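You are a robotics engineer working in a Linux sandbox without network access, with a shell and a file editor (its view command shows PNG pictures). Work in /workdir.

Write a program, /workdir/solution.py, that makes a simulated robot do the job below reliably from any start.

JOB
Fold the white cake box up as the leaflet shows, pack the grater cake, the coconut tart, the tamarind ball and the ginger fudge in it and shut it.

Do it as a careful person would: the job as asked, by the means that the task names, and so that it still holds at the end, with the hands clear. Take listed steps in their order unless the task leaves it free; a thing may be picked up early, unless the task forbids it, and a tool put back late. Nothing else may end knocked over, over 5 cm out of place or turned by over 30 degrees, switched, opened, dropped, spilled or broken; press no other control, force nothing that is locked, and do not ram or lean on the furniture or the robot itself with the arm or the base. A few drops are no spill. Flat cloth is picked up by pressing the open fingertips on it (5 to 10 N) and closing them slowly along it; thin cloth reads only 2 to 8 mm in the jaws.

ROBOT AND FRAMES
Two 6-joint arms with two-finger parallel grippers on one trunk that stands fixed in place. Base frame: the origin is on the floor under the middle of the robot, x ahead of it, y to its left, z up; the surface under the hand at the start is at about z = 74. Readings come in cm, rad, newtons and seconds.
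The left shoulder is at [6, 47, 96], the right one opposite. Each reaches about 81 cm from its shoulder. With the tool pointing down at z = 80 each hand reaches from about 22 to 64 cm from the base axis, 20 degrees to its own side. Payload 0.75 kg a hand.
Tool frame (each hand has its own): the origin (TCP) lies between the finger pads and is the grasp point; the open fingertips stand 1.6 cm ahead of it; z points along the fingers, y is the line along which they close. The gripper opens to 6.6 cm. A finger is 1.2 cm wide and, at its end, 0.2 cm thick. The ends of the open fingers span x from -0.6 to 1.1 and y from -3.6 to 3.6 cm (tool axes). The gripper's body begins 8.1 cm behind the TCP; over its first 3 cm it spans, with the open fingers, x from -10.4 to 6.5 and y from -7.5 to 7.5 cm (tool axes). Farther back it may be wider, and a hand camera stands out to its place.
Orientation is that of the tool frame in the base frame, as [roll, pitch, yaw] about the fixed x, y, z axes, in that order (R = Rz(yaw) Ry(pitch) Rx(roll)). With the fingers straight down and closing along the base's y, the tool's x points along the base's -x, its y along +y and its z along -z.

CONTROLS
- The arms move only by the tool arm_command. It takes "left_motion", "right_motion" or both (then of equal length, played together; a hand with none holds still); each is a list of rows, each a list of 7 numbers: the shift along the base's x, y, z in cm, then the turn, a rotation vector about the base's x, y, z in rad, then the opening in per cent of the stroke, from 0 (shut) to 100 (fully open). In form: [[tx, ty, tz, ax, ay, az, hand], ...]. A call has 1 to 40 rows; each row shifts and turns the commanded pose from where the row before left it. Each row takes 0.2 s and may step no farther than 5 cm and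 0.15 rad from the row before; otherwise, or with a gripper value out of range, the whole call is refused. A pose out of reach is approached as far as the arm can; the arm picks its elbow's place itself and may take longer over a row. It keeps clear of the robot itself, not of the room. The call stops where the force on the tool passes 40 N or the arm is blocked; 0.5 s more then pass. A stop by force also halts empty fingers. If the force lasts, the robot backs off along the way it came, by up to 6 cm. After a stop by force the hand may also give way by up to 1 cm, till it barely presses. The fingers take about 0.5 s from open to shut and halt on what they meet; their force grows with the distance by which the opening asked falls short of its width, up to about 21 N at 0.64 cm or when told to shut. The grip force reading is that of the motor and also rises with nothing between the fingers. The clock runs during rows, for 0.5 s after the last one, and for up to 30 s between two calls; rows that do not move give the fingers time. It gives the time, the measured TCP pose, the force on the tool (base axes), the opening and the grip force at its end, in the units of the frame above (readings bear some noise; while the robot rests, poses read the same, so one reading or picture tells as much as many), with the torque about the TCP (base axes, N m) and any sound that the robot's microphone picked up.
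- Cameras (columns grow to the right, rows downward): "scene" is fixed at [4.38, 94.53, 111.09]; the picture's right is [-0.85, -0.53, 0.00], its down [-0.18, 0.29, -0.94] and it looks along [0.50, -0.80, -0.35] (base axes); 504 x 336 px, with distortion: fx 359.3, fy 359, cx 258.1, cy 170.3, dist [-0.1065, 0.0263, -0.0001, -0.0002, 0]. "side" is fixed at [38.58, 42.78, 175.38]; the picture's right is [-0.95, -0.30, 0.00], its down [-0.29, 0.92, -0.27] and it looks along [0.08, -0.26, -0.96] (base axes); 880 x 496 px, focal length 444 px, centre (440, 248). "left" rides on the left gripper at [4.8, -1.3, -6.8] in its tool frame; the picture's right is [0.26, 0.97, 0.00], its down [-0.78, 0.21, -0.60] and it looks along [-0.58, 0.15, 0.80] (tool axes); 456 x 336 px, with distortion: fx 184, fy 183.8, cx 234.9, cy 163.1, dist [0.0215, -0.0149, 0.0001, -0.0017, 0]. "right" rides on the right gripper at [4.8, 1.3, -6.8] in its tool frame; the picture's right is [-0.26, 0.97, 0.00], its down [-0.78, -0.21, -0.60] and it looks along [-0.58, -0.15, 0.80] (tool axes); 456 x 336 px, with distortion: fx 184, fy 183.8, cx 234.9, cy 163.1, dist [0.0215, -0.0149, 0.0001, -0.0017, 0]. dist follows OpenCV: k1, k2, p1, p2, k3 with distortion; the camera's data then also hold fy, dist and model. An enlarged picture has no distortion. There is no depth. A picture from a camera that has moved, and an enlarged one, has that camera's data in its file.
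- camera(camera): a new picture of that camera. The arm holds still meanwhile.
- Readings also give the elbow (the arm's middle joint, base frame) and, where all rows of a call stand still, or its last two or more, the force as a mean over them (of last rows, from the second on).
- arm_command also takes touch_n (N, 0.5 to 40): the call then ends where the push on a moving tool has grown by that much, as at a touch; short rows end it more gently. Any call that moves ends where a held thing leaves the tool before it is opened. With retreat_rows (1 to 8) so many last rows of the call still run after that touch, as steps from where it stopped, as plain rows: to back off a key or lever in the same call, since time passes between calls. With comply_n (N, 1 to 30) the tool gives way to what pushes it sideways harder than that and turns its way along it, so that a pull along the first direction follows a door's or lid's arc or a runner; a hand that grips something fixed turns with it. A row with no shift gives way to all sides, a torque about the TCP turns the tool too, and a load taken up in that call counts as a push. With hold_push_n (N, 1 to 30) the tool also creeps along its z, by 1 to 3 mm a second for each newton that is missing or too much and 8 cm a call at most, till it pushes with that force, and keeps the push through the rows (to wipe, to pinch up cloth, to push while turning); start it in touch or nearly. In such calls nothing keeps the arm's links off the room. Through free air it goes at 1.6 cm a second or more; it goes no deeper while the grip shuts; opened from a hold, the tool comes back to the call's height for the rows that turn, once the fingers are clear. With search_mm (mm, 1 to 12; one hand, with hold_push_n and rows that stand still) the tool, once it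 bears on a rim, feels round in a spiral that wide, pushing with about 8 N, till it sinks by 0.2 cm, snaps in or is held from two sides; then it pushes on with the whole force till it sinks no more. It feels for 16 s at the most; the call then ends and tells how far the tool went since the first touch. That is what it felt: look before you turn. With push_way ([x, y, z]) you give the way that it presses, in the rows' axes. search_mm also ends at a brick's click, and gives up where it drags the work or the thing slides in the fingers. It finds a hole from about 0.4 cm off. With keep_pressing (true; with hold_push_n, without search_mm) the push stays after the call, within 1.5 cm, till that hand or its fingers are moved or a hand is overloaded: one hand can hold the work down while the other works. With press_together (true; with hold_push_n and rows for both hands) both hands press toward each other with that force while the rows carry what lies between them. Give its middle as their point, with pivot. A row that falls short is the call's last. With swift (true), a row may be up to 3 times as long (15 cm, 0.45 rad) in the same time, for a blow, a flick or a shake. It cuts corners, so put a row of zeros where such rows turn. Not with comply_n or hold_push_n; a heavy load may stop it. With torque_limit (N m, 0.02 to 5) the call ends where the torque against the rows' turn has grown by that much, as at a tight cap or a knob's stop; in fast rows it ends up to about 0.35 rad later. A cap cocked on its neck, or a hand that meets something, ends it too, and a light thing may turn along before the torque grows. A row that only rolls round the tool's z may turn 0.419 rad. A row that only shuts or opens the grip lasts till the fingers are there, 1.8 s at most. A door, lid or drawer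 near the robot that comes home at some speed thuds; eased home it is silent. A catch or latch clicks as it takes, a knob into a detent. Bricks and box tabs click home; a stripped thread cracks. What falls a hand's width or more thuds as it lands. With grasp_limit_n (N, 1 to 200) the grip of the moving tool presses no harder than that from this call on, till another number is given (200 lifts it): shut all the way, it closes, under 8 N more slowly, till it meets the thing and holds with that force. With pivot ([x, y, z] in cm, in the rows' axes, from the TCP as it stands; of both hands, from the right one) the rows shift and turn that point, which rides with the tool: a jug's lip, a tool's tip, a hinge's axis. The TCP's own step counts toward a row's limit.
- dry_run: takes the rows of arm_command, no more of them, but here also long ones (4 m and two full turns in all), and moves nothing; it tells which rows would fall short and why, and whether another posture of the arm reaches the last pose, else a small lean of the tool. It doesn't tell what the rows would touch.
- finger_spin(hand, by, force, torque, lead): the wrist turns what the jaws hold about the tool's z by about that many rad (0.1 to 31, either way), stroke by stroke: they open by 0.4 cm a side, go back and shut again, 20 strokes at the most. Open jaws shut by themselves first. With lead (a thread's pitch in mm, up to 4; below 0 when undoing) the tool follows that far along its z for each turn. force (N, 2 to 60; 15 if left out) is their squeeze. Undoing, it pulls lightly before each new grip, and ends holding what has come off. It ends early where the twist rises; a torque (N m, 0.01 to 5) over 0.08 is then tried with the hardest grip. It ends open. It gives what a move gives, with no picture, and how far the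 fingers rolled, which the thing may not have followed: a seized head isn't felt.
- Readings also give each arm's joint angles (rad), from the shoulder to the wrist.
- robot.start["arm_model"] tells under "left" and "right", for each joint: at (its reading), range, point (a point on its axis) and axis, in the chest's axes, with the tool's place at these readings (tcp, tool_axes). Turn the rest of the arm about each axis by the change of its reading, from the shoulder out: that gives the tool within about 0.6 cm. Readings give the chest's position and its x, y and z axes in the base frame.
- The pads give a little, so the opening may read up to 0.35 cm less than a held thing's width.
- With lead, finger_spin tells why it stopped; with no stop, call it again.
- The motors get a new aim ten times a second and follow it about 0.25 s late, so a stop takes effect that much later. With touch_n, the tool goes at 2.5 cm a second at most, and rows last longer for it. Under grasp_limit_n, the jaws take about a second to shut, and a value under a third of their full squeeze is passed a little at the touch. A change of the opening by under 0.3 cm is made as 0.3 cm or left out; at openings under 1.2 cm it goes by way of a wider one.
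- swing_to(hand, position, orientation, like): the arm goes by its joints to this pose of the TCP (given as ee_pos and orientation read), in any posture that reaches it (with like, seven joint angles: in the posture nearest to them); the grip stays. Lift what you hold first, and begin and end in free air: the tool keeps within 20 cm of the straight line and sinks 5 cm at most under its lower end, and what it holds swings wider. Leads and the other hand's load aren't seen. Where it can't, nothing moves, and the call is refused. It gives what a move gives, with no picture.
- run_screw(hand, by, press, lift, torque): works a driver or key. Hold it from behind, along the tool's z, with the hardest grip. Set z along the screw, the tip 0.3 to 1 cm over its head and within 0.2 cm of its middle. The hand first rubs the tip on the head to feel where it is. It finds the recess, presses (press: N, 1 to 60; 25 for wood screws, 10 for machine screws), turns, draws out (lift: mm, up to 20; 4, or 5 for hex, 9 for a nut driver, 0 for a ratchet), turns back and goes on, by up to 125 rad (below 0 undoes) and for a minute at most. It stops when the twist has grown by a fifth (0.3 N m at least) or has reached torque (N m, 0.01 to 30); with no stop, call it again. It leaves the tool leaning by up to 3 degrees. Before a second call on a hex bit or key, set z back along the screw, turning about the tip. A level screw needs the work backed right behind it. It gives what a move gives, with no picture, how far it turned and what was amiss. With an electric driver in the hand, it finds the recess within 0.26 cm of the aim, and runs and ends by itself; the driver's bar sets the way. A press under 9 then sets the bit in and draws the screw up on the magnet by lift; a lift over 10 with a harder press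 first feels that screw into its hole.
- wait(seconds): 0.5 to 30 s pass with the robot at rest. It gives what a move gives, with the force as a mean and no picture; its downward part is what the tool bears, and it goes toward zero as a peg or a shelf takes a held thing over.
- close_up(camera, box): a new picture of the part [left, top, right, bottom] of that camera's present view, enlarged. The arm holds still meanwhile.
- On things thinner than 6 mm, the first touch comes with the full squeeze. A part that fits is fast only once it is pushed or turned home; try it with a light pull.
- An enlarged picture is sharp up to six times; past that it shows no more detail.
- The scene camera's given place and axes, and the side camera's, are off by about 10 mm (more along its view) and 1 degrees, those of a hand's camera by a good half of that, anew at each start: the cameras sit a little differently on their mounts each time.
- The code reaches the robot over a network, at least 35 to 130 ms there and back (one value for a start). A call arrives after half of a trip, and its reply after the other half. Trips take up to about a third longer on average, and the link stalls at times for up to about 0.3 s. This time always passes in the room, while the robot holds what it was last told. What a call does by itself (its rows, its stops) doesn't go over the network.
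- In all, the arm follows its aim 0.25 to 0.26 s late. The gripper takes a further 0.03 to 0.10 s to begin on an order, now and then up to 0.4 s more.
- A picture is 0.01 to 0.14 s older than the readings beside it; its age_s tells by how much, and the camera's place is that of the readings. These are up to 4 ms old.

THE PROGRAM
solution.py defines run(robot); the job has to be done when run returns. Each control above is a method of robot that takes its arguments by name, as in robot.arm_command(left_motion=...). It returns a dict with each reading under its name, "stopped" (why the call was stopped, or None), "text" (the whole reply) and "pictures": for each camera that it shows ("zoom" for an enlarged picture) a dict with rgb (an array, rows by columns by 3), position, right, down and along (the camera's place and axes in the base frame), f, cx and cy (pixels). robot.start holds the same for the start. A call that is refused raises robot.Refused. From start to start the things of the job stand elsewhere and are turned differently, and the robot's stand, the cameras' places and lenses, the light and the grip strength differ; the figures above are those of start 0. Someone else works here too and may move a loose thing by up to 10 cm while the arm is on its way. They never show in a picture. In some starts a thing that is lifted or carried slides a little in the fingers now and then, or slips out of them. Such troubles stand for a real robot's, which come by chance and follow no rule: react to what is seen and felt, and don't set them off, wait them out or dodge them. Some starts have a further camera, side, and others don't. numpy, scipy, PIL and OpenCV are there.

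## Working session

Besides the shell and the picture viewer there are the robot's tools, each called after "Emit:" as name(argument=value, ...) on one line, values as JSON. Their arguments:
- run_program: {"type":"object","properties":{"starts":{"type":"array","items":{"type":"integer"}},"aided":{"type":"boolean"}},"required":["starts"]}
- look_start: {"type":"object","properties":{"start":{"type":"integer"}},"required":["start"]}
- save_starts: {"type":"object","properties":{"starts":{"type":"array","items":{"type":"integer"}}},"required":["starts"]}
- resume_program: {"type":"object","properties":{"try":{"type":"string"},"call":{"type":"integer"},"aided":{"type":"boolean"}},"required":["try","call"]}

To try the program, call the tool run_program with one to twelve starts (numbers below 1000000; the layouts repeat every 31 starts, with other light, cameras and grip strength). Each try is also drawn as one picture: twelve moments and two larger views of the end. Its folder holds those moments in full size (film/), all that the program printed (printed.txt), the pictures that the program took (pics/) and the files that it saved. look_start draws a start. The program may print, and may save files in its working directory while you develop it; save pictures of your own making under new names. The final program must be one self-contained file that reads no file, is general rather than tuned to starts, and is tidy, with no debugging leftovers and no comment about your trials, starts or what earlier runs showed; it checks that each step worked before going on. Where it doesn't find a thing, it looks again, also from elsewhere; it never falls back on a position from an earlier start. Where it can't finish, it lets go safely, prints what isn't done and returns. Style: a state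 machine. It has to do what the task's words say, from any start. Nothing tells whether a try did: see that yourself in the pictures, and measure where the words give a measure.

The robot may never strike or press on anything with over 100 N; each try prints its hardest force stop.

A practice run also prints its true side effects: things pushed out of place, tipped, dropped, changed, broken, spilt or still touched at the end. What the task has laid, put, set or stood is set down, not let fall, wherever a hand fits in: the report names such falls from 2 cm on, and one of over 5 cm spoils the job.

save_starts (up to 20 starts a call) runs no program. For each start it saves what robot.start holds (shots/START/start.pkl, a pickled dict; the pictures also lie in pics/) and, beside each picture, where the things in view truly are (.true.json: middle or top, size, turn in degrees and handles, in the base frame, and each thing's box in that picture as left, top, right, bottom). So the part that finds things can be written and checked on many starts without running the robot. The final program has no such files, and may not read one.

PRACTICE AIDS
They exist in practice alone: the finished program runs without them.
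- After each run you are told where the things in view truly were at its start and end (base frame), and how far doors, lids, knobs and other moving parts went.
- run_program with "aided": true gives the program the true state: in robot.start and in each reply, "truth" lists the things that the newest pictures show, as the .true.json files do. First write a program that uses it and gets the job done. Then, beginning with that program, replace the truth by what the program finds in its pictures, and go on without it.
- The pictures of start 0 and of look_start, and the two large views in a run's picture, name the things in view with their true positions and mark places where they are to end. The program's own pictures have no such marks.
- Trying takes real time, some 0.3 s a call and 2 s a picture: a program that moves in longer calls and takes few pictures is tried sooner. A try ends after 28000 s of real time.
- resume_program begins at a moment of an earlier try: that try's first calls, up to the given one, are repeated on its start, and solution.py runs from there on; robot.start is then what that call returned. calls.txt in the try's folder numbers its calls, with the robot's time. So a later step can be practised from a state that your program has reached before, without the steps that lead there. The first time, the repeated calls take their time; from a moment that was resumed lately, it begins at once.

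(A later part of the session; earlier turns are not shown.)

```bash
cd /workdir && ls && wc -l src/*.py && cat mk.sh && cat exp/all.py && cat src/machine.py
```

```text
__pycache__
exp
mk.sh
pics
runs
shots
solution.py
src
start0
tools
view
  119 src/bench.py
   95 src/box.py
  284 src/core.py
  479 src/job.py
  197 src/machine.py
  107 src/room.py
  336 src/sight.py
  211 src/ways.py
 1828 total
#!/bin/bash
# mk.sh script.py [run call]
cd /workdir && { cat src/core.py src/box.py src/sight.py src/room.py src/ways.py src/bench.py src/job.py src/machine.py exp/dbg2.py "$1"; 
if [ -n "$2" ]; then python3 -c "
import pickle,glob
print('STATE=%r'%pickle.load(open(glob.glob('runs/$2*/states.pkl')[0],'rb'))[$3])"; fi; } > solution.py && python3 -m py_compile solution.py
def script(j):
    j.run()


# ---------------------------------------------------------------- the state machine

class Machine(Job):
    """decide() names the state that serves the first goal not yet met; a setback leads to recover() and a new decision."""
    PATIENCE = {'place_blank': 14, 'carry': 16, 'move_tray': 8, 'take_front': 8, 'lift_lid': 8}
    STIRRED = {'lift_lid': ('lid',), 'take_front': ('lid', 'inner wall'), 'soften_back': ('lid', 'back wall'),
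               'lift_front': FRONT, 'roll_front': FRONT, 'raise_back': ('back wall', 'lid'), 'shut': ('back wall', 'lid', 'lid flap')}

    # ------------------------------------------------------------ where things should stand

    def stand(self, phase):
        """Where the box is within reach of both hands for a phase of the work."""
        edge, shoulder = self.room.corner[0], self.right.kin.shoulder
        if phase == 'flat':
            return self.box.stood(max(np.clip(self.room.leaflet_at(22) - 18.5, 39.5, 42.5), edge + 9.5), 22.5, 8)
        if phase == 'front':
            return self.box.stood(max(39, edge + 9), 20, -12)
        x = max({'packing': 35, 'shutting': 36}.get(phase, 37.5), edge + 6)
        y = shoulder[1] + np.sqrt((62.3 if phase == 'packing' else 65.5) ** 2 - (x - shoulder[0]) ** 2)
        if phase == 'packing':
            return self.box.stood(x, y, -15)
        if phase == 'shutting':
            stands = [self.box.stood(x, y + shift, -12) for shift in range(14)]
            return next((box for box in stands if self.gap([box], *(self.home or self.tray)) > .5), stands[-1])
        lid = min(43.2, self.room.leaflet_at(35) - 19) if phase == 'right lid wing' else 45
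        return self.box.stood(x, y, -np.degrees(np.arcsin((lid - x) / 24)))

    @staticmethod
    def gap(boxes, place, yaw, front=8.8):
        """How far a tray at a place is from boxes that reach so far to the front."""
        points = np.array([box.at(x, y) for box in boxes for x in np.linspace(-8.3, 8.3, 5) for y in np.linspace(-front, 8, 6)])
        return (np.abs((points - place) @ yawed(yaw)) - TRAY / 2)[:, :2].max(1).min()

    def tray_goal(self):
        """The nearest place at which the tray is on the table, within reach and out of the way."""
        here, yaw = self.tray
        flat, packing = [self.stand('flat'), self.stand('front')], [self.stand('packing')]

        def cost(place):
            gap = min(self.gap(flat, place, yaw, 20), self.gap(packing, place, yaw))
            reach = np.linalg.norm((place - self.right.kin.shoulder)[:2])
            return max(0, 2 - gap) + max(0, reach - 60) + 2 * max(0, 8 - self.room.inside(place)) + .1 * np.linalg.norm(place - here)
        best = min((np.array([x, y, TABLE]) for x in range(42, 62, 2) for y in np.arange(-24, 0, 1.5)), key=cost)
        return best if cost(here) > cost(best) + 1 else None

    def astray(self, phase, cm, degrees):
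        goal = self.stand(phase)
        return np.linalg.norm(goal.origin - self.box.origin) > cm or abs(wrapped(goal.yaw - self.box.yaw)) > degrees

    def unfolded(self, names, good, enough):
        """The first of some panels that has not yet stood well; after two tries, less will do."""
        for name in names:
            if self.box.folds[name] >= (good if self.tries[name] < 2 else enough):
                self.done.add(name)
        return next((name for name in names if name not in self.done), None)

    # ------------------------------------------------------------ deciding

    def decide(self):
        for stage in (self.get_ready, self.fold_sides, self.fold_front, self.fold_lid, self.fill, self.finish):
            step = stage()
            if step:
                return step

    def get_ready(self):
        if 'found' not in self.done:
            return self.find_blank,
        if 'lost' in self.done:
            return self.find_again,
        if 'left learnt' not in self.done:
            return self.learn_left,
        if not self.tray:
            return self.survey,
        if 'tray placed' not in self.done:
            goal = self.tray_goal()
            if goal is not None and self.tries['move_tray'] < 3:
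                return self.move_tray, goal
            self.done.add('tray placed')

    def fold_sides(self):
        side, ear = self.unfolded(SIDES, 88.3, 85), self.unfolded(BACK_EARS, 83, 76)
        if not side and not ear and 'back softened' in self.done:
            return self.holding_front and (self.release_front,)
        if self.holding_front:
            return (self.raise_side, side) if side else (self.turn_ear, ear) if ear else (self.soften_back,)
        if self.astray('flat', 2.2, 6):
            return self.place_blank, self.stand('flat')
        if 'right learnt' not in self.done:
            return self.learn_right,
        return (self.lift_lid,) if self.box.folds['lid'] < 9 else (self.take_front,)

    def fold_front(self):
        if 'front seated' in self.done:
            return None
        if self.box.folds['front wall'] > 82:
            return self.seat_front,
        ear = self.unfolded(FRONT_EARS, 83, 76)
        if self.astray('front', 3.5, 10):
            return self.carry, self.stand('front')
        if ear:
            return self.turn_front_ear, ear
        return (self.lift_front,) if self.box.folds['front wall'] < 30 else (self.roll_front,)

    def fold_lid(self):
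        wing, flap = self.unfolded(WINGS, 90, 87), self.unfolded(['lid flap'], 45, 40)
        if wing:
            outward = (self.box.at(0, 24) - self.stand(wing).at(0, 24))[0] * (1 if wing == 'right lid wing' else -1)
            if self.astray(wing, 2.5, 12) or outward > (1 if wing == 'right lid wing' else 2.5):
                return self.carry, self.stand(wing)
            return self.raise_wing, wing
        if flap or 'back raised' not in self.done:
            if self.astray('left lid wing', 3.5, 15):
                return self.carry, self.stand('left lid wing')
            return (self.raise_flap, flap) if flap else (self.raise_back,)

    def fill(self):
        if 'packed' in self.done:
            return None
        name = next((name for name in SPOTS if name not in self.done), None)
        if not name:
            return self.check_packing,
        if self.astray('packing', 1.5, 8):
            return self.carry, self.stand('packing')
        return (self.pack if name in self.sweets else self.seek), name

    def finish(self):
        if self.closure < 178:
            return (self.carry, self.stand('shutting')) if self.astray('shutting', 2, 8) else (self.shut,)
        if self.home and np.linalg.norm(self.tray[0] - self.home[0]) > 2:
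            return self.move_tray, self.home[0]

    # ------------------------------------------------------------ setbacks

    def let_go_of_all(self):
        for hand in self.hands:
            if not (hand is self.right and self.holding_front):
                with suppress(Setback):
                    if self.box and hand.tip[2] < TABLE + self.headroom:
                        hand.let_go(min(max(hand.width + 1.5, 3), STROKE), 5)
                with suppress(Setback):
                    self.withdraw(hand)

    def recover(self, stirred):
        """Let go, and see how things stand now."""
        self.let_go_of_all()
        self.lifted &= self.holding_front
        if self.box:
            self.expect(slide=1.5, turn=5, bend=3, folds={name: (self.box.folds[name], 28) for name in stirred})
            try:
                self.look(self.left)
            except Setback:
                self.done.add('lost')

    def find_again(self):
        """Look for the box from elsewhere, with less trust in what was known of it."""
        self.grasp, self.lifted = None, False
        self.let_go_of_all()
        spot = self.box.at(*np.random.uniform(-6, 6, 2))
        self.watch(self.left, spot, 30, lambda pose, q: -pose[1][2, 2] + .2 * np.random.rand())
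        self.expect(self.box.level(), slide=3, turn=10, bend=8)
        if self.tracker.update([self.photo(name) for name in ['left'] + [view.name for view in self.fixed]]):
            self.look()
            self.done.discard('lost')

    def step(self, state, *arguments):
        """Run one state; False if it has been tried too often."""
        names = [name for name in arguments if isinstance(name, str)]
        key = names[0] if names and state != self.seek else state.__name__
        self.tries[key] += 1
        if self.tries[key] > self.PATIENCE.get(key, 6):
            return False
        try:
            state(*arguments)
        except Setback as setback:
            print('%s: %s' % (' '.join([state.__name__] + names), setback))
            self.recover(self.STIRRED.get(state.__name__, set(names) & set(PANELS)))
        return True

    def run(self):
        step = self.decide()
        while step and self.step(*step):
            step = self.decide()
        self.grasp = None
        self.let_go_of_all()
        if step:
            goals = {'the box is not folded': 'back raised' in self.done, 'the sweets are not all packed': 'packed' in self.done,
                     'the lid is not shut': 'packed' in self.done and self.closure >= 178}
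            undone = [text for text, met in goals.items() if not met] or ['the tray is not back in its place']
            print('Gave up at %s: %s.' % (step[0].__name__, ', '.join(undone)))
        else:
            print('The box is folded, packed and shut.')


def run(robot):
    Machine(robot).run()
```

```bash
cd /workdir && cat src/core.py src/box.py
```

```text
import re
from collections import Counter
from contextlib import suppress
from functools import partial
from itertools import product

import numpy as np
import cv2
from scipy.linalg import block_diag
from scipy.spatial.transform import Rotation

TABLE = 74.0
UP = np.array([0., 0., 1.])
STROKE = 6.6
TIP = 1.6
FLIP = np.diag([-1., -1., 1.])
HANGING = np.diag([-1., 1., -1.])


class Setback(Exception):
    """A step did not go as it should."""


# ---------------------------------------------------------------- geometry

def unit(v):
    v = np.asarray(v, float)
    return v / np.linalg.norm(v)


def spin(v):
    """Rotation matrix of a rotation vector."""
    return cv2.Rodrigues(np.asarray(v, float))[0]


def rotvec(R):
    return Rotation.from_matrix(R).as_rotvec()


def yawed(degrees):
    return spin([0, 0, np.radians(degrees)])


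def wrapped(degrees):
    return (degrees + 180) % 360 - 180


def polar(degrees, radius=1.):
    return radius * np.array([np.cos(np.radians(degrees)), np.sin(np.radians(degrees))])


def frame(z, y):
    """Tool axes with the fingers along z that close along y."""
    z = unit(z)
    y = unit(y - z * (z @ y))
    return np.array([np.cross(y, z), y, z]).T


# ---------------------------------------------------------------- arms

class Kinematics:
    """Closed-form model of one arm, used to choose postures that keep off the joints' ends."""
    JOINTS, AMPLE = [0, 1, 3, 4, 5, 6], .25
    FRICTION = np.array([.003, .0175, .009, .004, .005, .004])
    HULL = np.array([[0, 7.5, -8.1], [0, -7.5, -8.1], [0, 7.5, -11], [0, -7.5, -11], [-10.4, 2, -8.1],
                     [-10.4, -2, -8.1], [6.5, 2.5, -6.5], [6.5, -2.5, -6.5], [0, 0, -20]])

    def __init__(self, model, chest, room):
        self.room, self.errors = room, np.zeros(6)
        self.at = np.array(model['at'])[self.JOINTS]
        self.low, self.high = np.array(model['range'])[self.JOINTS].T
        self.axes = np.array([unit(a) for a in np.array(model['axis'])[self.JOINTS]])
        self.points = np.array(model['point'])[self.JOINTS] + chest
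        self.shoulder, elbow, wrist = self.points[[1, 2, 4]]
        u, _, v = np.linalg.svd(np.array(model['tool_axes']).T)
        self.tool = u @ v
        self.offset = self.tool.T @ (np.array(model['tcp']) + chest - wrist)
        self.upper, self.fore = np.linalg.norm(elbow - self.shoulder), np.linalg.norm(wrist - elbow)
        self.zero = self.arm_angles(wrist)
        self.wrist_axes = frame(self.axes[3], self.axes[4])
        self.straight = self.tool.T @ spin(self.axes[4] * self.at[4]) @ self.wrist_axes

    def arm_angles(self, wrist):
        d = wrist - self.shoulder
        n, a, b = np.linalg.norm(d), self.upper, self.fore
        lift = np.arccos(np.clip((a * a + n * n - b * b) / (2 * a * n), -1, 1))
        bend = np.arccos(np.clip((a * a + b * b - n * n) / (2 * a * b), -1, 1))
        return np.array([np.arctan2(d[1], d[0]) * self.axes[0, 2], -np.arcsin(d[2] / n) - lift, -bend])

    def chain(self, q):
        """Axis and point of each joint at the angles q, and the turn and shift of the last link."""
        R, origin, joints = np.eye(3), np.zeros(3), []
        for axis, point, angle in zip(self.axes, self.points, q - self.at):
            joints.append((R @ axis, R @ point + origin))
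            R = R @ spin(axis * angle)
            origin = joints[-1][1] - R @ point
        return joints, R, origin

    def orientation(self, q):
        return self.chain(q)[1] @ self.tool

    def displaced(self, q, change, p, R):
        """Where a pose that rides on the hand goes when the joints change from q."""
        (_, A, a), (_, B, b) = self.chain(q), self.chain(q + change)
        return B @ A.T @ (p - a) + b, B @ A.T @ R

    def command(self, q, p, R, sense):
        """The pose to ask for so that the tool truly rests at (p, R), given the joints' errors and friction."""
        lever = np.linalg.norm((p - R @ self.offset - self.shoulder)[:2]) / 45
        return self.displaced(q, self.FRICTION * [1, lever, 1, 1, 1, 1] * sense - self.errors, p, R)

    def postures(self, p, R, near):
        """Both wrist solutions for a pose, the one nearer to the joints `near` first."""
        d = self.arm_angles(p - R @ self.offset) - self.zero
        A = spin(self.axes[0] * d[0]) @ spin(self.axes[1] * d[1]) @ spin(self.axes[2] * d[2])
        M = self.wrist_axes.T @ A.T @ R @ self.straight
        a, b, c = np.arctan2(M[1, 2], M[0, 2]), np.arccos(np.clip(M[2, 2], -1, 1)), np.arctan2(M[2, 1], -M[2, 0])
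        found = []
        for w in ((a, b, c), (a + np.pi, -b, c + np.pi)):
            q = np.r_[self.at[:3] + d, self.at[3] + w[0], w[1], self.at[5] + w[2]]
            q[[3, 5]] += 2 * np.pi * np.round((near - q)[[3, 5]] / (2 * np.pi))
            found.append(q)
        return sorted(found, key=lambda q: np.abs(q - near).sum())

    def margin(self, q, p, R):
        """Room (about rad) to the joints' ends, the wrist's dead point and what stands around."""
        q, stretch = q - self.errors, self.upper + self.fore - np.linalg.norm(p - R @ self.offset - self.shoulder)
        return min((q - self.low).min(), (self.high - q).min(), stretch / 3, abs(q[4]) - .12,
                   self.room.clearance(p + self.HULL @ R.T))

    def follow(self, q, way):
        """Joints at the end of straight moves through the poses, and the least margin on the way."""
        worst = np.inf
        for (p, R, *_), (P, Q, *_) in zip([way[0]] + way[:-1], way):
            turn = rotvec(Q @ R.T)
            n = int(max(np.linalg.norm(P - p) / 5, np.linalg.norm(turn) / .2)) + 1
            for k in range(1, n + 1):
                pose = p + (P - p) * k / n, spin(turn * k / n) @ R
                q = self.postures(*pose, q)[0]
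                worst = min(worst, self.margin(q, *pose))
        return q, worst

    def posture(self, p, R):
        return max(self.postures(p, R, np.zeros(6)), key=lambda q: q[4])

    def best(self, way, variants):
        """Of {variant: cost}, the one whose way(*variant) has most room for its cost, and that score."""
        best = -np.inf, None
        for variant in sorted(variants, key=variants.get):
            if self.AMPLE - variants[variant] > best[0]:
                poses = way(*variant)
                room = min(self.follow(self.posture(*poses[0][:2]), poses)[1], self.AMPLE)
                best = max(best, (room - variants[variant], variant), key=lambda found: found[0])
        return best


class Hand:
    """One arm: its readings, the opening last asked of it and the way in which each joint last moved."""

    def __init__(self, rig, name, start):
        self.rig, self.name = rig, name
        self.kin = Kinematics(start['arm_model'][name], np.array(start['chest position']), rig.room)
        self.opening, self.sense = min(STROKE, self.width), np.zeros(6)

    @property
    def pose(self):
        """Where the tool truly is."""
        p, angles = (np.array(self.rig.now[self.name + key], float) for key in ('_ee_pos', '_orientation'))
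        return self.kin.displaced(self.joints, self.kin.errors, p, Rotation.from_euler('xyz', angles).as_matrix())

    p = property(lambda self: self.pose[0])
    R = property(lambda self: self.pose[1])
    joints = property(lambda self: np.array(self.rig.now[self.name + '_joint angles'])[Kinematics.JOINTS])
    q = property(lambda self: self.joints + self.kin.errors)
    tip = property(lambda self: self.p + TIP * self.R[:, 2])
    width = property(lambda self: self.rig.now[self.name + '_width'])
    force = property(lambda self: np.array(self.rig.now[self.name + '_ft_force']))

    def poses(self, way, step):
        """Short steps from here through waypoints (position, orientation, opening[, least rows]); None keeps a value."""
        p, R, w = self.p, self.R, self.opening
        yield p, R, w
        for P, Q, W, *least in way:
            P, Q, W = (p if P is None else P), (R if Q is None else Q), (w if W is None else W)
            turn = rotvec(Q @ R.T)
            n = int(max(np.ceil(np.linalg.norm(P - p) / step), np.ceil(np.linalg.norm(turn) / .13), 1, *least))
            for k in np.arange(1, n + 1) / n:
                yield p + (P - p) * k, spin(turn * k) @ R, w + (W - w) * k
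            p, R, w = P, Q, W

    def rows(self, way, step):
        """Rows for a way, each ahead of the wanted pose by what the joints' friction takes."""
        rows, q, last = [], self.q, None
        for p, R, w in self.poses(way, step):
            q, before = self.kin.postures(p, R, q)[0], q
            if last:
                self.sense = np.clip(self.sense + (q - before) / .0015, -1, 1)
            aim = self.kin.command(q, p, R, self.sense)
            if last:
                shift, turn = aim[0] - last[0], rotvec(aim[1] @ last[1].T)
                n = int(max(np.linalg.norm(shift) / 4.9, np.linalg.norm(turn) / .149)) + 1
                rows += [[float(x) for x in (*shift / n, *turn / n, np.clip(w / STROKE * 100, 0, 100))]] * n
            last, self.opening = aim, w
        return rows

    def move(self, way, **options):
        self.rig.move({self: way}, **options)

    def shift(self, d, opening=None, rows=1, **options):
        self.move([(self.p + d, None, opening, rows)], **options)

    def grip(self, opening, rows=4, **options):
        self.move([(None, None, opening, rows)], **options)

    def push(self, way, force, toward=-UP, **options):
        """Follow a way while pushing with a force."""
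        self.move(way, hold_push_n=force, push_way=[float(x) for x in toward], **options)

    def press(self, force, rows=8, **options):
        self.push([(None, None, None, rows)], force, **options)

    def reach(self, pose, within=.2):
        """Go to a pose through free air, and trim till the reading agrees."""
        p, R, opening = pose[:3]
        for _ in range(3):
            self.move([(p, R, opening, 2)])
            if np.linalg.norm(p - self.p) < within and np.linalg.norm(rotvec(R @ self.R.T)) < within / 6:
                return
        if np.linalg.norm(p - self.p) > within + 1.2:
            raise Setback('the %s hand did not get to its pose' % self.name)

    def fly(self, pose, height):
        """Rise to a height over the table or more, cross to above a pose while the wrist turns, and sink to it."""
        (p, R, opening), q0 = pose[:3], self.q
        q = self.kin.posture(p, R)
        n = int(np.abs(q - q0).max() / .4) + 1

        def way(z):
            a, b = (np.r_[x[:2], max(x[2], TABLE + z)] for x in (self.p, p))
            across = [(a + (b - a) * k / n, self.kin.orientation(q0 + (q - q0) * k / n), opening) for k in range(1, n)]
            return [(a, self.R, None)] + across + [(b, R, opening), (p, R, opening)]
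        z = max(height + np.array([0, 5, 10]), key=lambda z: min(self.kin.follow(q0, way(z))[1], .05))
        self.move(way(z), step=3.5)

    def let_go(self, opening=3.5, back=6.):
        self.move([(None, None, opening, 3), (self.p - back * self.R[:, 2], None, None, 3)])


class Rig:
    """The robot with its latest readings."""

    def __init__(self, robot):
        self.robot, self.now, self.room, self.clicks = robot, dict(robot.start), Room(), 0
        self.hands = self.left, self.right = Hand(self, 'left', robot.start), Hand(self, 'right', robot.start)

    def call(self, control, **arguments):
        try:
            reply = getattr(self.robot, control)(**arguments)
        except self.robot.Refused as refusal:
            raise Setback(str(refusal)) from refusal
        self.now.update(reply)
        self.clicks += sum(line.count('click') for line in reply['text'].splitlines() if line.startswith('heard'))
        return reply

    def move(self, ways, step=2., laden=False, **options):
        """Play the hands' ways together. Card may slip from between the fingers on the way, a load may not."""
        rows = {hand: hand.rows(way, step) for hand, way in ways.items()}
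        before = {hand: hand.q for hand in ways}
        n = max(map(len, rows.values()))
        for own in rows.values():
            own += [[0.] * 6 + own[-1][6:]] * (n - len(own))
        k = 0
        while k < n:
            reply = self.call('arm_command', **{h.name + '_motion': r[k:k + 40] for h, r in rows.items()}, **options)
            lost = not laden and re.search(r'row (\d+).*left the tool', reply['text'])
            if reply['stopped']:
                for hand in ways:
                    hand.sense = np.zeros(6)
                if not lost:
                    raise Setback(reply['stopped'])
            k += max(int(lost[1]), 1) if lost else 40
        if 'hold_push_n' in options:
            for hand, q in before.items():
                hand.sense = np.clip(hand.sense + (hand.q - q) / .003, -1, 1)


# ---------------------------------------------------------------- the box

CARD = .3


def mirrored(half):
    return half + [(-x, y) for x, y in half[::-1]]


def blank():
    """The flat blank, cm: name -> (parent, point on the crease, way out from it, outline). Y runs toward the lid."""
    panels = {
        'base': (None, (0, 0), (0, 1), mirrored([(8.15, -8.65), (8.15, 8.65)])),
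        'front wall': ('base', (0, -8.65), (0, -1), mirrored([(8.25, -13.56), (8.25, -8.65)])),
        'wall top': ('front wall', (0, -13.56), (0, -1), mirrored([(7.85, -14.24), (7.85, -13.56)])),
        'inner wall': ('wall top', (0, -14.24), (0, -1), mirrored([(7.55, -18.87), (7.55, -14.24)])),
        'back wall': ('base', (0, 8.65), (0, 1), mirrored([(8.12, 8.65), (8.12, 13.59)])),
        'lid': ('back wall', (0, 13.59), (0, 1), mirrored([(7.72, 13.59), (7.72, 29.86)])),
        'lid flap': ('lid', (0, 29.86), (0, 1), mirrored([(7.25, 29.86), (6.05, 33.83)]))}
    for side, s in (('left ', -1), ('right ', 1)):
        for name, parent, crease, out, outline in (
                ('side', 'base', (8.15, 0), (1, 0), [(8.15, -8.35), (13.05, -8.35), (13.05, 8.35), (8.15, 8.35)]),
                ('front ear', side + 'side', (8.15, -8.33), (0, -1),
                 [(8.44, -14.27), (11.8, -14.27), (12.8, -12.3), (12.8, -8.33), (8.44, -8.33)]),
                ('back ear', side + 'side', (8.15, 8.33), (0, 1),
                 [(8.44, 8.33), (12.8, 8.33), (12.8, 11.94), (11.8, 13.92), (8.44, 13.92)]),
                ('lid wing', 'lid', (7.66, 0), (1, 0), [(7.66, 14.2), (9.3, 14.85), (10.15, 15.8), (10.9, 17.1),
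                                                        (11.76, 18.66), (11.76, 27.5), (7.66, 29.05)])):
            panels[side + name] = (parent, (s * crease[0], crease[1]), (s * out[0], out[1]),
                                   [(s * x, y) for x, y in outline[::s]])
    return panels


PANELS = blank()
DEPTH = {name: ((np.array(outline) - crease) @ out).max() for name, (_, crease, out, outline) in PANELS.items()}


class Box:
    """Where the box stands (middle of the base's underside, axes) and how far each crease is folded, in degrees."""

    def __init__(self, origin, axes, folds=()):
        self.origin, self.axes = np.array(origin, float), axes
        self.folds = {**dict.fromkeys(PANELS, 0.), **dict(folds)}

    yaw = property(lambda self: np.degrees(np.arctan2(self.axes[1, 0], self.axes[0, 0])))

    def folded(self, folds):
        return Box(self.origin, self.axes, {**self.folds, **folds})

    def stood(self, x, y, yaw):
        return Box([x, y, TABLE], yawed(yaw), self.folds)

    def drawn(self, y, goal):
        """Where the flat blank trails to when the point y of its middle line is drawn to a goal."""
        start, tail = self.at(0, y), self.at(0, 6.7 - 230 / (y - 6.7))
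        length = np.linalg.norm(tail - start)
        for point in np.linspace(start, goal, 20):
            tail = point + unit(tail - point) * length
        along = unit(tail - goal) * -np.sign(y)
        return self.stood(*(goal - along * y)[:2], np.degrees(np.arctan2(-along[0], along[1])))

    def tipped(self, name, angle):
        """The box with its base raised about one of the lid's creases, while the lid stays where it is."""
        point, axes = self.crease(name)
        turn = spin(-axes[:, 1] * np.radians(angle))
        return Box(point + turn @ (self.origin - point), turn @ self.axes, {**self.folds, name: self.folds[name] + angle})

    def level(self):
        """The box with its base flat on the table, let down about the back crease."""
        point = self.crease('back wall')[0] - yawed(self.yaw) @ [0, PANELS['back wall'][1][1], 0]
        return self.stood(*point[:2], self.yaw)

    def corners(self, names=PANELS):
        return np.array([self.at(x, y, CARD, name) for name in names for x, y in PANELS[name][3]])

    def placement(self, name):
        """Turn and shift that take a panel from the flat blank to where it is."""
        parent, crease, out, _ = PANELS[name]
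        if parent is None:
            return self.axes, self.origin
        R, t = self.placement(parent)
        turn, crease = spin(np.radians(self.folds[name]) * np.array([out[1], -out[0], 0.])), np.r_[crease, CARD / 2]
        return R @ turn, t + R @ (crease - turn @ crease)

    def at(self, x, y, z=0., on='base'):
        R, t = self.placement(on)
        return t + R @ [x, y, z]

    def crease(self, name, along=0.):
        """A point under a crease, and axes in which the unfolded panel lies toward -x."""
        parent, (x, y), (u, v), _ = PANELS[name]
        R, t = self.placement(parent)
        return t + R @ [x + along * abs(v), y + along * abs(u), 0], R @ np.array([[-u, v, 0], [-v, -u, 0], [0, 0, 1.]])
```

```bash
cd /workdir && cat src/ways.py src/bench.py
```

```text
# ---------------------------------------------------------------- ways of the hands

OUTER, MIDDLE, INNER = 1, 0, -1
BACK, LID = PANELS['back wall'][1][1], PANELS['lid'][1][1]
FRONT = ('front wall', 'wall top', 'inner wall')
OVERLAP = 1.8
SPOTS = {'grater cake': (3.1, 2.2), 'ginger fudge': (-3.1, 3), 'coconut tart': (-3, -2.9), 'tamarind ball': (3.2, -3)}
SWAYS = (0, -10, 10, -20, 20, -30, 30)


class Section:
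    """Hand poses in a cut across a crease. A point is (out from the crease, up); a lean tips the hand outward,
    a sway tips it along the crease, and a flip rolls it half round."""

    def __init__(self, point, axes, sway=0, flip=False):
        self.point, self.axes, self.sway, self.flip = point, axes, sway, flip

    def place(self, point):
        return self.point + self.axes @ [-point[0], 0, point[1]]

    def at(self, point, lean=0, opening=0, finger=OUTER, rows=1):
        """The pose that puts one fingertip, or the middle between both, at a point."""
        (c, s), (cos, sin) = polar(lean), polar(self.sway)
        across = self.axes @ [c, 0, s]
        R = frame(self.axes @ [cos * s, sin, -cos * c], across) @ (FLIP if self.flip else np.eye(3))
        return self.place(point) + finger * across * opening / 2 - TIP * R[:, 2], R, opening, rows

    def pinch(self, angle, radius, opening=0, rows=1, height=CARD / 2):
        """The pose of fingers astride a panel folded by an angle, their tips at a radius from the crease."""
        return self.at(polar(angle, radius) + [0, height], 90 - angle, opening, MIDDLE, rows)

    def local(self, place):
        return ((place - self.point) @ self.axes)[::2] * [-1, 1]

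    def where(self, hand, finger=OUTER):
        across = hand.R[:, 1] * np.sign(hand.R[:, 1] @ self.axes[:, 0])
        return self.local(hand.tip - finger * across * hand.width / 2)


def above(pose, height):
    return (pose[0] + height * UP, *pose[1:3])


def stay(rows):
    return None, None, None, rows


def swayed(sways=SWAYS, cost=.003):
    return {(sway, flip): abs(sway) * cost for sway in sways for flip in (False, True)}


def pointing(spot, heading, lean, flip, opening=0.):
    """Both fingertips level at a spot, the fingers pointing down and toward a heading."""
    return Section(spot, yawed(heading - 90), lean, flip).at((0, 0), 0, opening, MIDDLE)


def press_way(spot, heading, lean, flip):
    pose = pointing(spot, heading, lean, flip)
    return [above(pose, 7), above(pose, 1.2), pose]


def slide_way(spot, goal, *variant):
    pose = pointing(spot, *variant)
    return [above(pose, 8), above(pose, 1), pointing(goal, *variant)]


def lid_way(box, sway, flip):
    """Up to the far edge of the flat lid with the open fingers, and round with that edge."""
    cut, length = Section(*box.crease('lid'), sway, flip), DEPTH['lid'] + DEPTH['lid flap']
    return [cut.at(point, 20, STROKE) for point in ((length + 1, 7), (length + .8, .3), polar(58, length))]


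def front_way(box, sway, flip):
    """Under the raised front edge of the blank, and shut on it."""
    edge = box.at(-4, -18.87, CARD / 2, 'inner wall')
    cut, height = Section(np.r_[edge[:2], TABLE], yawed(box.yaw + 90), sway, flip), edge[2] - TABLE
    z = max(.7, height - 2.6)
    out = .5 - (height - z) * np.tan(np.radians(40))
    return [cut.at((out + 2.5, z + 4), 40, STROKE), cut.at((out + 2.5, z), 40, STROKE), cut.at((out, z), 40, STROKE),
            cut.at((out - .4, z + 1), 40, 0, rows=8), cut.at((out, z + 10), 40, 0)]


def catch_way(box, down, name, top, along, sway, end_sway, flip):
    """Astride a panel's raised edge, shut on it, and round with it about its crease, which by then lies as in `down`."""
    angle, depth, radius = box.folds[name], DEPTH[name], DEPTH[name] - OVERLAP
    cut, lean = Section(*box.crease(name, along), sway, flip), np.clip(75 - angle, 10, 25)
    back = polar(90 - lean)
    under = polar(angle, depth) + [0, CARD / 2] + polar(-lean, np.interp(angle, (20, 60), (.6, 1.5))) - (depth - radius + .2) * back
    under += max(0, TABLE + .5 - cut.place(under)[2]) * np.array([.1, 1])
    way = [cut.at(point, lean, STROKE) for point in (under + 6 * back + [.7, 0], under + [.7, 0], under)]
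    way.append(cut.pinch(90 - lean, radius, rows=12))
    for a in (86, 98, 110, min(top, 122), 100 if top > 122 else 70):
        cut = Section(*down.crease(name, along), np.interp(a, (70, 98), (sway, end_sway)), flip)
        way.append(cut.pinch(a, radius, height=.3))
    return way + (flatten_way(cut, depth, top) if top > 122 else [cut.pinch(70, r, 3.5, 3) for r in (radius, radius + 9)])


def flatten_way(cut, depth, top):
    """The inner finger goes to stand on the card, while the outer one sweeps a standing panel over and lets it rise."""
    def span(point, rows=4):
        d = point - np.array([-5.1, CARD])
        return cut.at(point, -np.degrees(np.arctan2(d[1], d[0])), min(np.linalg.norm(d), STROKE), rows=rows)
    radius = depth - 1.15
    way = [(*above(span((.7, radius - .4)), .6), 10), span((-1.2, radius - .6))]
    way += [span(polar(angle, radius + .1) + [0, CARD], 5) for angle in (144, 152, top)]
    return way + [cut.at(point, 0, 4, rows=4) for point in (polar(130, depth - .6), (1.2, depth - .5), (1.2, 10))]


def ear_way(box, name, top, sway, end_sway, flip):
    """Astride a standing ear from above, shut on it, round about its upright crease and back to square."""
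    side, end = np.sign(PANELS[name][3][1])
    corner, angle = box.at(side * 8.15, end * 8.33, CARD / 2), box.folds[name]
    slant = np.clip(88 - box.folds[PANELS[name][0]], 0, 10)
    up = box.axes @ np.insert(polar(90 - slant) * [side, 1], 1, 0)

    def pose(a, height, opening, rows=1):
        along, (c, s) = spin(up * np.radians(a) * side * end) @ box.axes[:, 1] * end, polar(np.interp(a, (20, 90), (sway, end_sway)))
        R = frame(s * along - c * up, np.cross(up, along)) @ (FLIP if flip else np.eye(3))
        return corner + up * height + along * np.interp(a, (30, 120), (4., 4.4)) - TIP * R[:, 2], R, opening, rows
    wide = np.interp(angle, (70, 100), (4.5, 3))
    way = [pose(angle, 9, wide), pose(angle, 2.9, wide), pose(angle, 2.9, 0, 6)]
    return way + [pose(a, 2.9, 0, 2) for a in (*np.linspace(angle, top, 11)[1:], *np.linspace(top, 95, 4)[1:])]


def carry_way(box, goal, along, sway, flip):
    """Astride the left side wall, shut on it, and on with it to a new stand."""
    here, there = (Section(*b.crease('left side', along), sway, flip) for b in (box, goal))
    angle = np.clip(box.folds['left side'], 80, 95)
    return [here.pinch(angle, 9, 3.5), here.pinch(angle, 2.6, 3.5), here.pinch(angle, 2.6, rows=6), there.pinch(angle, 2.6, rows=10)]


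def scoop_way(box, sway, flip):
    """Under the edge of the flat front with the open fingers, up with it, and back."""
    cut, length = Section(*box.crease('front wall'), sway, flip), 10.2
    points = [(length + 1.7, 7), (length + 1.7, .4)] + [polar(a, length) - polar(48, .9) for a in (9, 15, 25, 35, 47)]
    points += [polar(58, 9), polar(73, 8.4), polar(88, 7.8), polar(98, 7.5), (8, 6.5), (12, 11.5)]
    return [cut.at(point, 42, 6.5, rows=2) for point in points]


def roll_way(box, sway, flip):
    """Astride the inner wall, shut on it, up with the front wall and on over the top."""
    cut, hold = Section(*box.crease('front wall'), sway, flip), 2.8
    point = cut.local(box.at(0, PANELS['inner wall'][1][1] - hold, CARD / 2, 'inner wall'))
    finger = np.clip(sum(box.folds[name] for name in FRONT), 68, 135)
    way = [cut.at(point + polar(finger, d), 90 - finger, w, MIDDLE, n) for d, w, n in ((7, 5, 1), (0, 5, 1), (0, 0, 8))]
    for wall, inner in ((60, 78), (74, 90), (84, 104), (92, 118), (98, 131), (102, 143), (104, 154)):
        point = polar(wall, DEPTH['front wall']) + polar(inner, DEPTH['wall top'] + hold) + [0, CARD / 2]
        way.append(cut.at(point, 90 - max(inner, finger), 0, MIDDLE, 2))
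    return way


def hand_over_way(cut, pinched):
    """From the pinch on the rolled-over inner wall: the outer finger keeps it down while the other comes out from under it."""
    hinge = pinched - polar(154, 2.8)
    return [cut.at(hinge + polar(angle, 2.8) + [0, .4], lean, opening, OUTER, 3) for angle, lean, opening in
            ((163, -50, 1.2), (170, -30, 3), (176, -10, 4.2), (180, 14, 4.2), (180, 14, 0), (180, 0, 0))]


def tuck_way(cut, out):
    """The inner finger stays on the inner wall, the outer one steps over the front wall, and both go down astride."""
    way = [cut.at((out, z), lean, opening, INNER, 3) for z, lean, opening in ((5.6, -32, 0), (5.6, -32, 5.5), (5.5, -15, 5.5), (5.5, 18, 5.5))]
    return way + [cut.at((.2, z), lean, opening, OUTER, 5) for z, lean, opening in ((3.7, 22, 3.6), (3.4, 14, 3), (2.9, 4, 2.6), (2.2, 0, 3), (1, 0, 3))]


def rock_way(cut, leans):
    """Shut on the doubled front wall and rock, which lifts the tabs over the base and then pulls them into their slots."""
    return [(*cut.at((.25, 1), lean, 1.)[:2], 0, 6) for lean in leans]


def pack_way(box, name, place, yaw, heading, turn, lean, flip):
    """Astride a sweet, up with it, over the box's wall and down; the hand keeps its lean, so the sweet stays level."""
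    def grasp(spot, toward, opening):
        p, R, *_ = pointing(spot + 1.3 * UP, toward, lean, flip)
        return p + .6 * R[:, 2], R, opening
    solid = SWEETS[name][0]
    heading += wrapped(4 * (yaw - heading)) / 4 * (len(solid) == 8)
    width = np.ptp(solid @ yawed(heading - yaw)[:, 1])
    pick, held = (grasp(place, heading, opening) for opening in (min(width + 2.6, STROKE), 0))
    put, free = (grasp(box.at(*SPOTS[name], CARD + .3), box.yaw + 90 + turn, opening) for opening in (0, width + .9))
    return [above(pick, 8), above(pick, 2.4), pick, above(held, 6), above(put, 5.7), above(put, 2), put, free, above(free, 9)]


def wall_way(box, sway, flip):
    """Under the far end of the lid with shut fingers, and up and along it till the back wall stands."""
    cut = Section(*box.crease('back wall'), sway, flip)
    low = np.clip(cut.local(box.crease('lid flap')[0])[1] - 1.6, .5, 3.5)
    points = [((26, 9), 46), ((25.5, low + 1.5), 46), ((23.3, low), 46), ((20, low), 46), ((19, 3.7), 50),
              ((13, 9), 55), ((7.8, 9.3), 55), ((3.9, 8.5), 55), ((1.6, 7.4), 55), ((-1.8, 7.3), 47)]
    return [cut.at(point, lean, rows=3) for point, lean in points]


def lower_way(box, sway, flip):
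    """On from the standing wall: one finger bears down on the lid while the other stands behind the wall."""
    cut = Section(*box.crease('back wall'), sway, flip)

    def fork(lid, behind, rows):
        ahead = STROKE * polar(35)[0] - behind
        return cut.at((-ahead, 5.2 + ahead / np.tan(np.radians(lid))), 35, STROKE, INNER, rows)
    return [cut.at((-4.2, 8.3), 40, rows=4), fork(53, 2.1, 8), fork(58, 1.3, 4), fork(64, .6, 5), fork(80, .6, 8)]


def stop_way(box, turn, lean, flip):
    """The right hand's way: behind the front wall as a stop, then up to the lid's flap, in with it, and away."""
    def on_flap(lid, flap, radius):
        return box.folded({'back wall': 88, 'lid': lid, 'lid flap': flap}).at(0, 29.86 + radius, -.45, 'lid flap')
    lid, flap = np.clip(box.folds['lid'] + box.folds['back wall'] - 88, 56, 72), min(box.folds['lid flap'], 70)
    spots = [box.at(0, y, z) for y, z in ((-13, 9), (-11, 4), (-9.2, 4), (-14, 4.5), (-14, 11.5))]
    spots += [on_flap(lid, angle, 2.7) for angle in (flap - 35, flap, 85, 112)] + [on_flap(79, 115, 2), box.at(0, -12, 9)]
    return [(*pointing(spot, box.yaw + 90 + turn, lean, flip, 3)[:3], 4) for spot in spots]


# ---------------------------------------------------------------- looking and reaching

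class Bench(Rig):
    """The robot with its eyes on the box, and the moves that many steps share."""
    GAZE = unit([-.36, 0, .93])

    def __init__(self, robot):
        super().__init__(robot)
        self.tracker = Tracker({hand.name: hand.kin for hand in self.hands})
        self.first = [self.view(name, picture) for name, picture in robot.start['pictures'].items()]
        self.fixed = [view for view in self.first if view.joints is None]
        self.busy, self.lifted, self.settled = set(), False, {}

    box = property(lambda self: self.tracker.box)
    headroom = property(lambda self: max(self.box.corners()[:, 2].max() - TABLE + 4, 9))

    def view(self, name, picture):
        hand = next((hand for hand in self.hands if hand.name == name), None)
        return self.tracker.aim(View(name, picture, hand.joints, hand in getattr(self, 'busy', ())) if hand else View(name, picture))

    def photo(self, name):
        return self.view(name, self.call('camera', camera=name)['pictures'][name])

    def close_ups(self, points):
        """Enlarged pictures from the fixed cameras of the space round some points."""
        views = []
        for view in self.fixed:
            pixels = self.tracker.aim(view).project(points[:, None] + np.r_[np.eye(3), -np.eye(3)] * 4).reshape(-1, 2)
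            low, high = np.clip(pixels.min(0), 0, view.size - 40), np.clip(pixels.max(0), 40, view.size)
            reply = self.call('close_up', camera=view.name, box=[int(x) for x in (*low, *np.maximum(high, low + 40))])
            views.append(self.view(view.name, reply['pictures']['zoom']))
        return views

    def expect(self, box=None, folds=(), **doubts):
        self.tracker.expect(box, lift=1.5 * self.lifted, folds={**self.settled, **dict(folds)}, **doubts)

    def look(self, *hands):
        """Bring the estimate of the box up to date; by default every hand that is near it takes a picture."""
        self.expect()
        corners = self.box.corners()
        hands = hands or [hand for hand in self.hands if np.linalg.norm(corners - hand.p, axis=1).min() < 25]
        views = self.close_ups(corners) + [self.photo(hand.name) for hand in hands]
        if not self.tracker.update(views):
            raise Setback('the box is not where it was')
        return views

    def viewpoints(self, hand, target, distance):
        """Poses, with their joints, from which a hand's camera looks at a target."""
        other = self.right if hand is self.left else self.left
        for lean, heading, roll in product((5, 22, 40), range(0, 360, 40), range(0, 360, 40)):
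            R = yawed(heading) @ spin([0, -np.radians(lean), 0]) @ yawed(roll - heading) @ HANGING
            p = target - distance * R @ self.GAZE
            q = hand.kin.posture(p, R)
            apart = min(np.linalg.norm((p - k * R[:, 2] - other.p + k * other.R[:, 2])[:2]) for k in (0, 15))
            if hand.kin.margin(q, p, R) > .2 and abs(q[3]) < 1.4 and abs(q[5]) < 2.2 and p[2] > TABLE + 10 and apart > 20:
                yield (p, R, STROKE), q

    def watch(self, hand, target, distance, worth):
        """Fly to the viewpoint of a target that is worth most."""
        choices = list(self.viewpoints(hand, target, distance))
        if not choices:
            return False
        hand.fly(max(choices, key=lambda choice: worth(*choice))[0], self.headroom)
        return True

    def withdraw(self, hand):
        """Take a hand up and out of the other one's way."""
        self.busy.discard(hand)
        place = np.array([36., -18., 96.] if hand is self.right else [34., 36., 98.])
        place[2] = max(place[2], TABLE + self.headroom) if self.box else 100
        hand.fly((place, HANGING, STROKE), self.headroom if self.box else 26)

    def approach(self, hand, way, variants, look=None):
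        """Choose the best variant of way(box, ...), fly to its start, and lay it out anew on a look from there."""
        for _ in range(3):
            score, variant = hand.kin.best(partial(way, self.box), variants)
            if score < -.35:
                raise Setback('no way for the %s arm' % hand.name)
            start = way(self.box, *variant)[0]
            hand.fly(start, self.headroom)
            (look or self.look)()
            poses = way(self.box, *variant)
            if np.linalg.norm(poses[0][0] - start[0]) < 2.5:
                hand.reach(poses[0], .6)
                return poses, variant
        raise Setback('the box keeps moving')

    @staticmethod
    def presses(hand, spot, headings=(0, -40, 40, -80, 80), leans=(0, 10, 20, 28, 35, 42)):
        """Variants (heading, lean, flip) for pressing on a spot, leaning about the way from the shoulder."""
        d = spot - hand.kin.shoulder
        return {(np.degrees(np.arctan2(d[1], d[0])) + turn, lean, flip): lean * .002 + abs(turn) * .0003
                for turn in headings for lean in leans for flip in (False, True)}

    def hold_down(self, hand, panel, x, y, force, variants=None):
        """Press on a panel with shut fingertips, and keep pressing."""
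        def way(box, *variant):
            return press_way(box.at(x, y, CARD, panel), *variant)
        poses, _ = self.approach(hand, way, variants or self.presses(hand, self.box.at(x, y)))
        hand.reach(poses[1], .3)
        hand.press(force, 8 + int(4 * (poses[2][0][2] - TABLE - TIP)), keep_pressing=True)
        self.busy.add(hand)

    def lift_off(self, hand, height=9):
        self.busy.discard(hand)
        hand.shift(height * UP)

    def slide(self, hand, poses, force):
        """Set the fingertips on a flat thing and slide it over the table."""
        hand.reach(poses[1], .4)
        hand.press(force, 6)
        p, R = poses[2][:2]
        for _ in range(3):
            rest = np.linalg.norm((p - hand.p)[:2])
            if rest > .4:
                hand.push([(np.r_[p[:2], hand.p[2]], R, None, int(rest / 1.2) + 2)], force)
        hand.shift(9 * UP)
```

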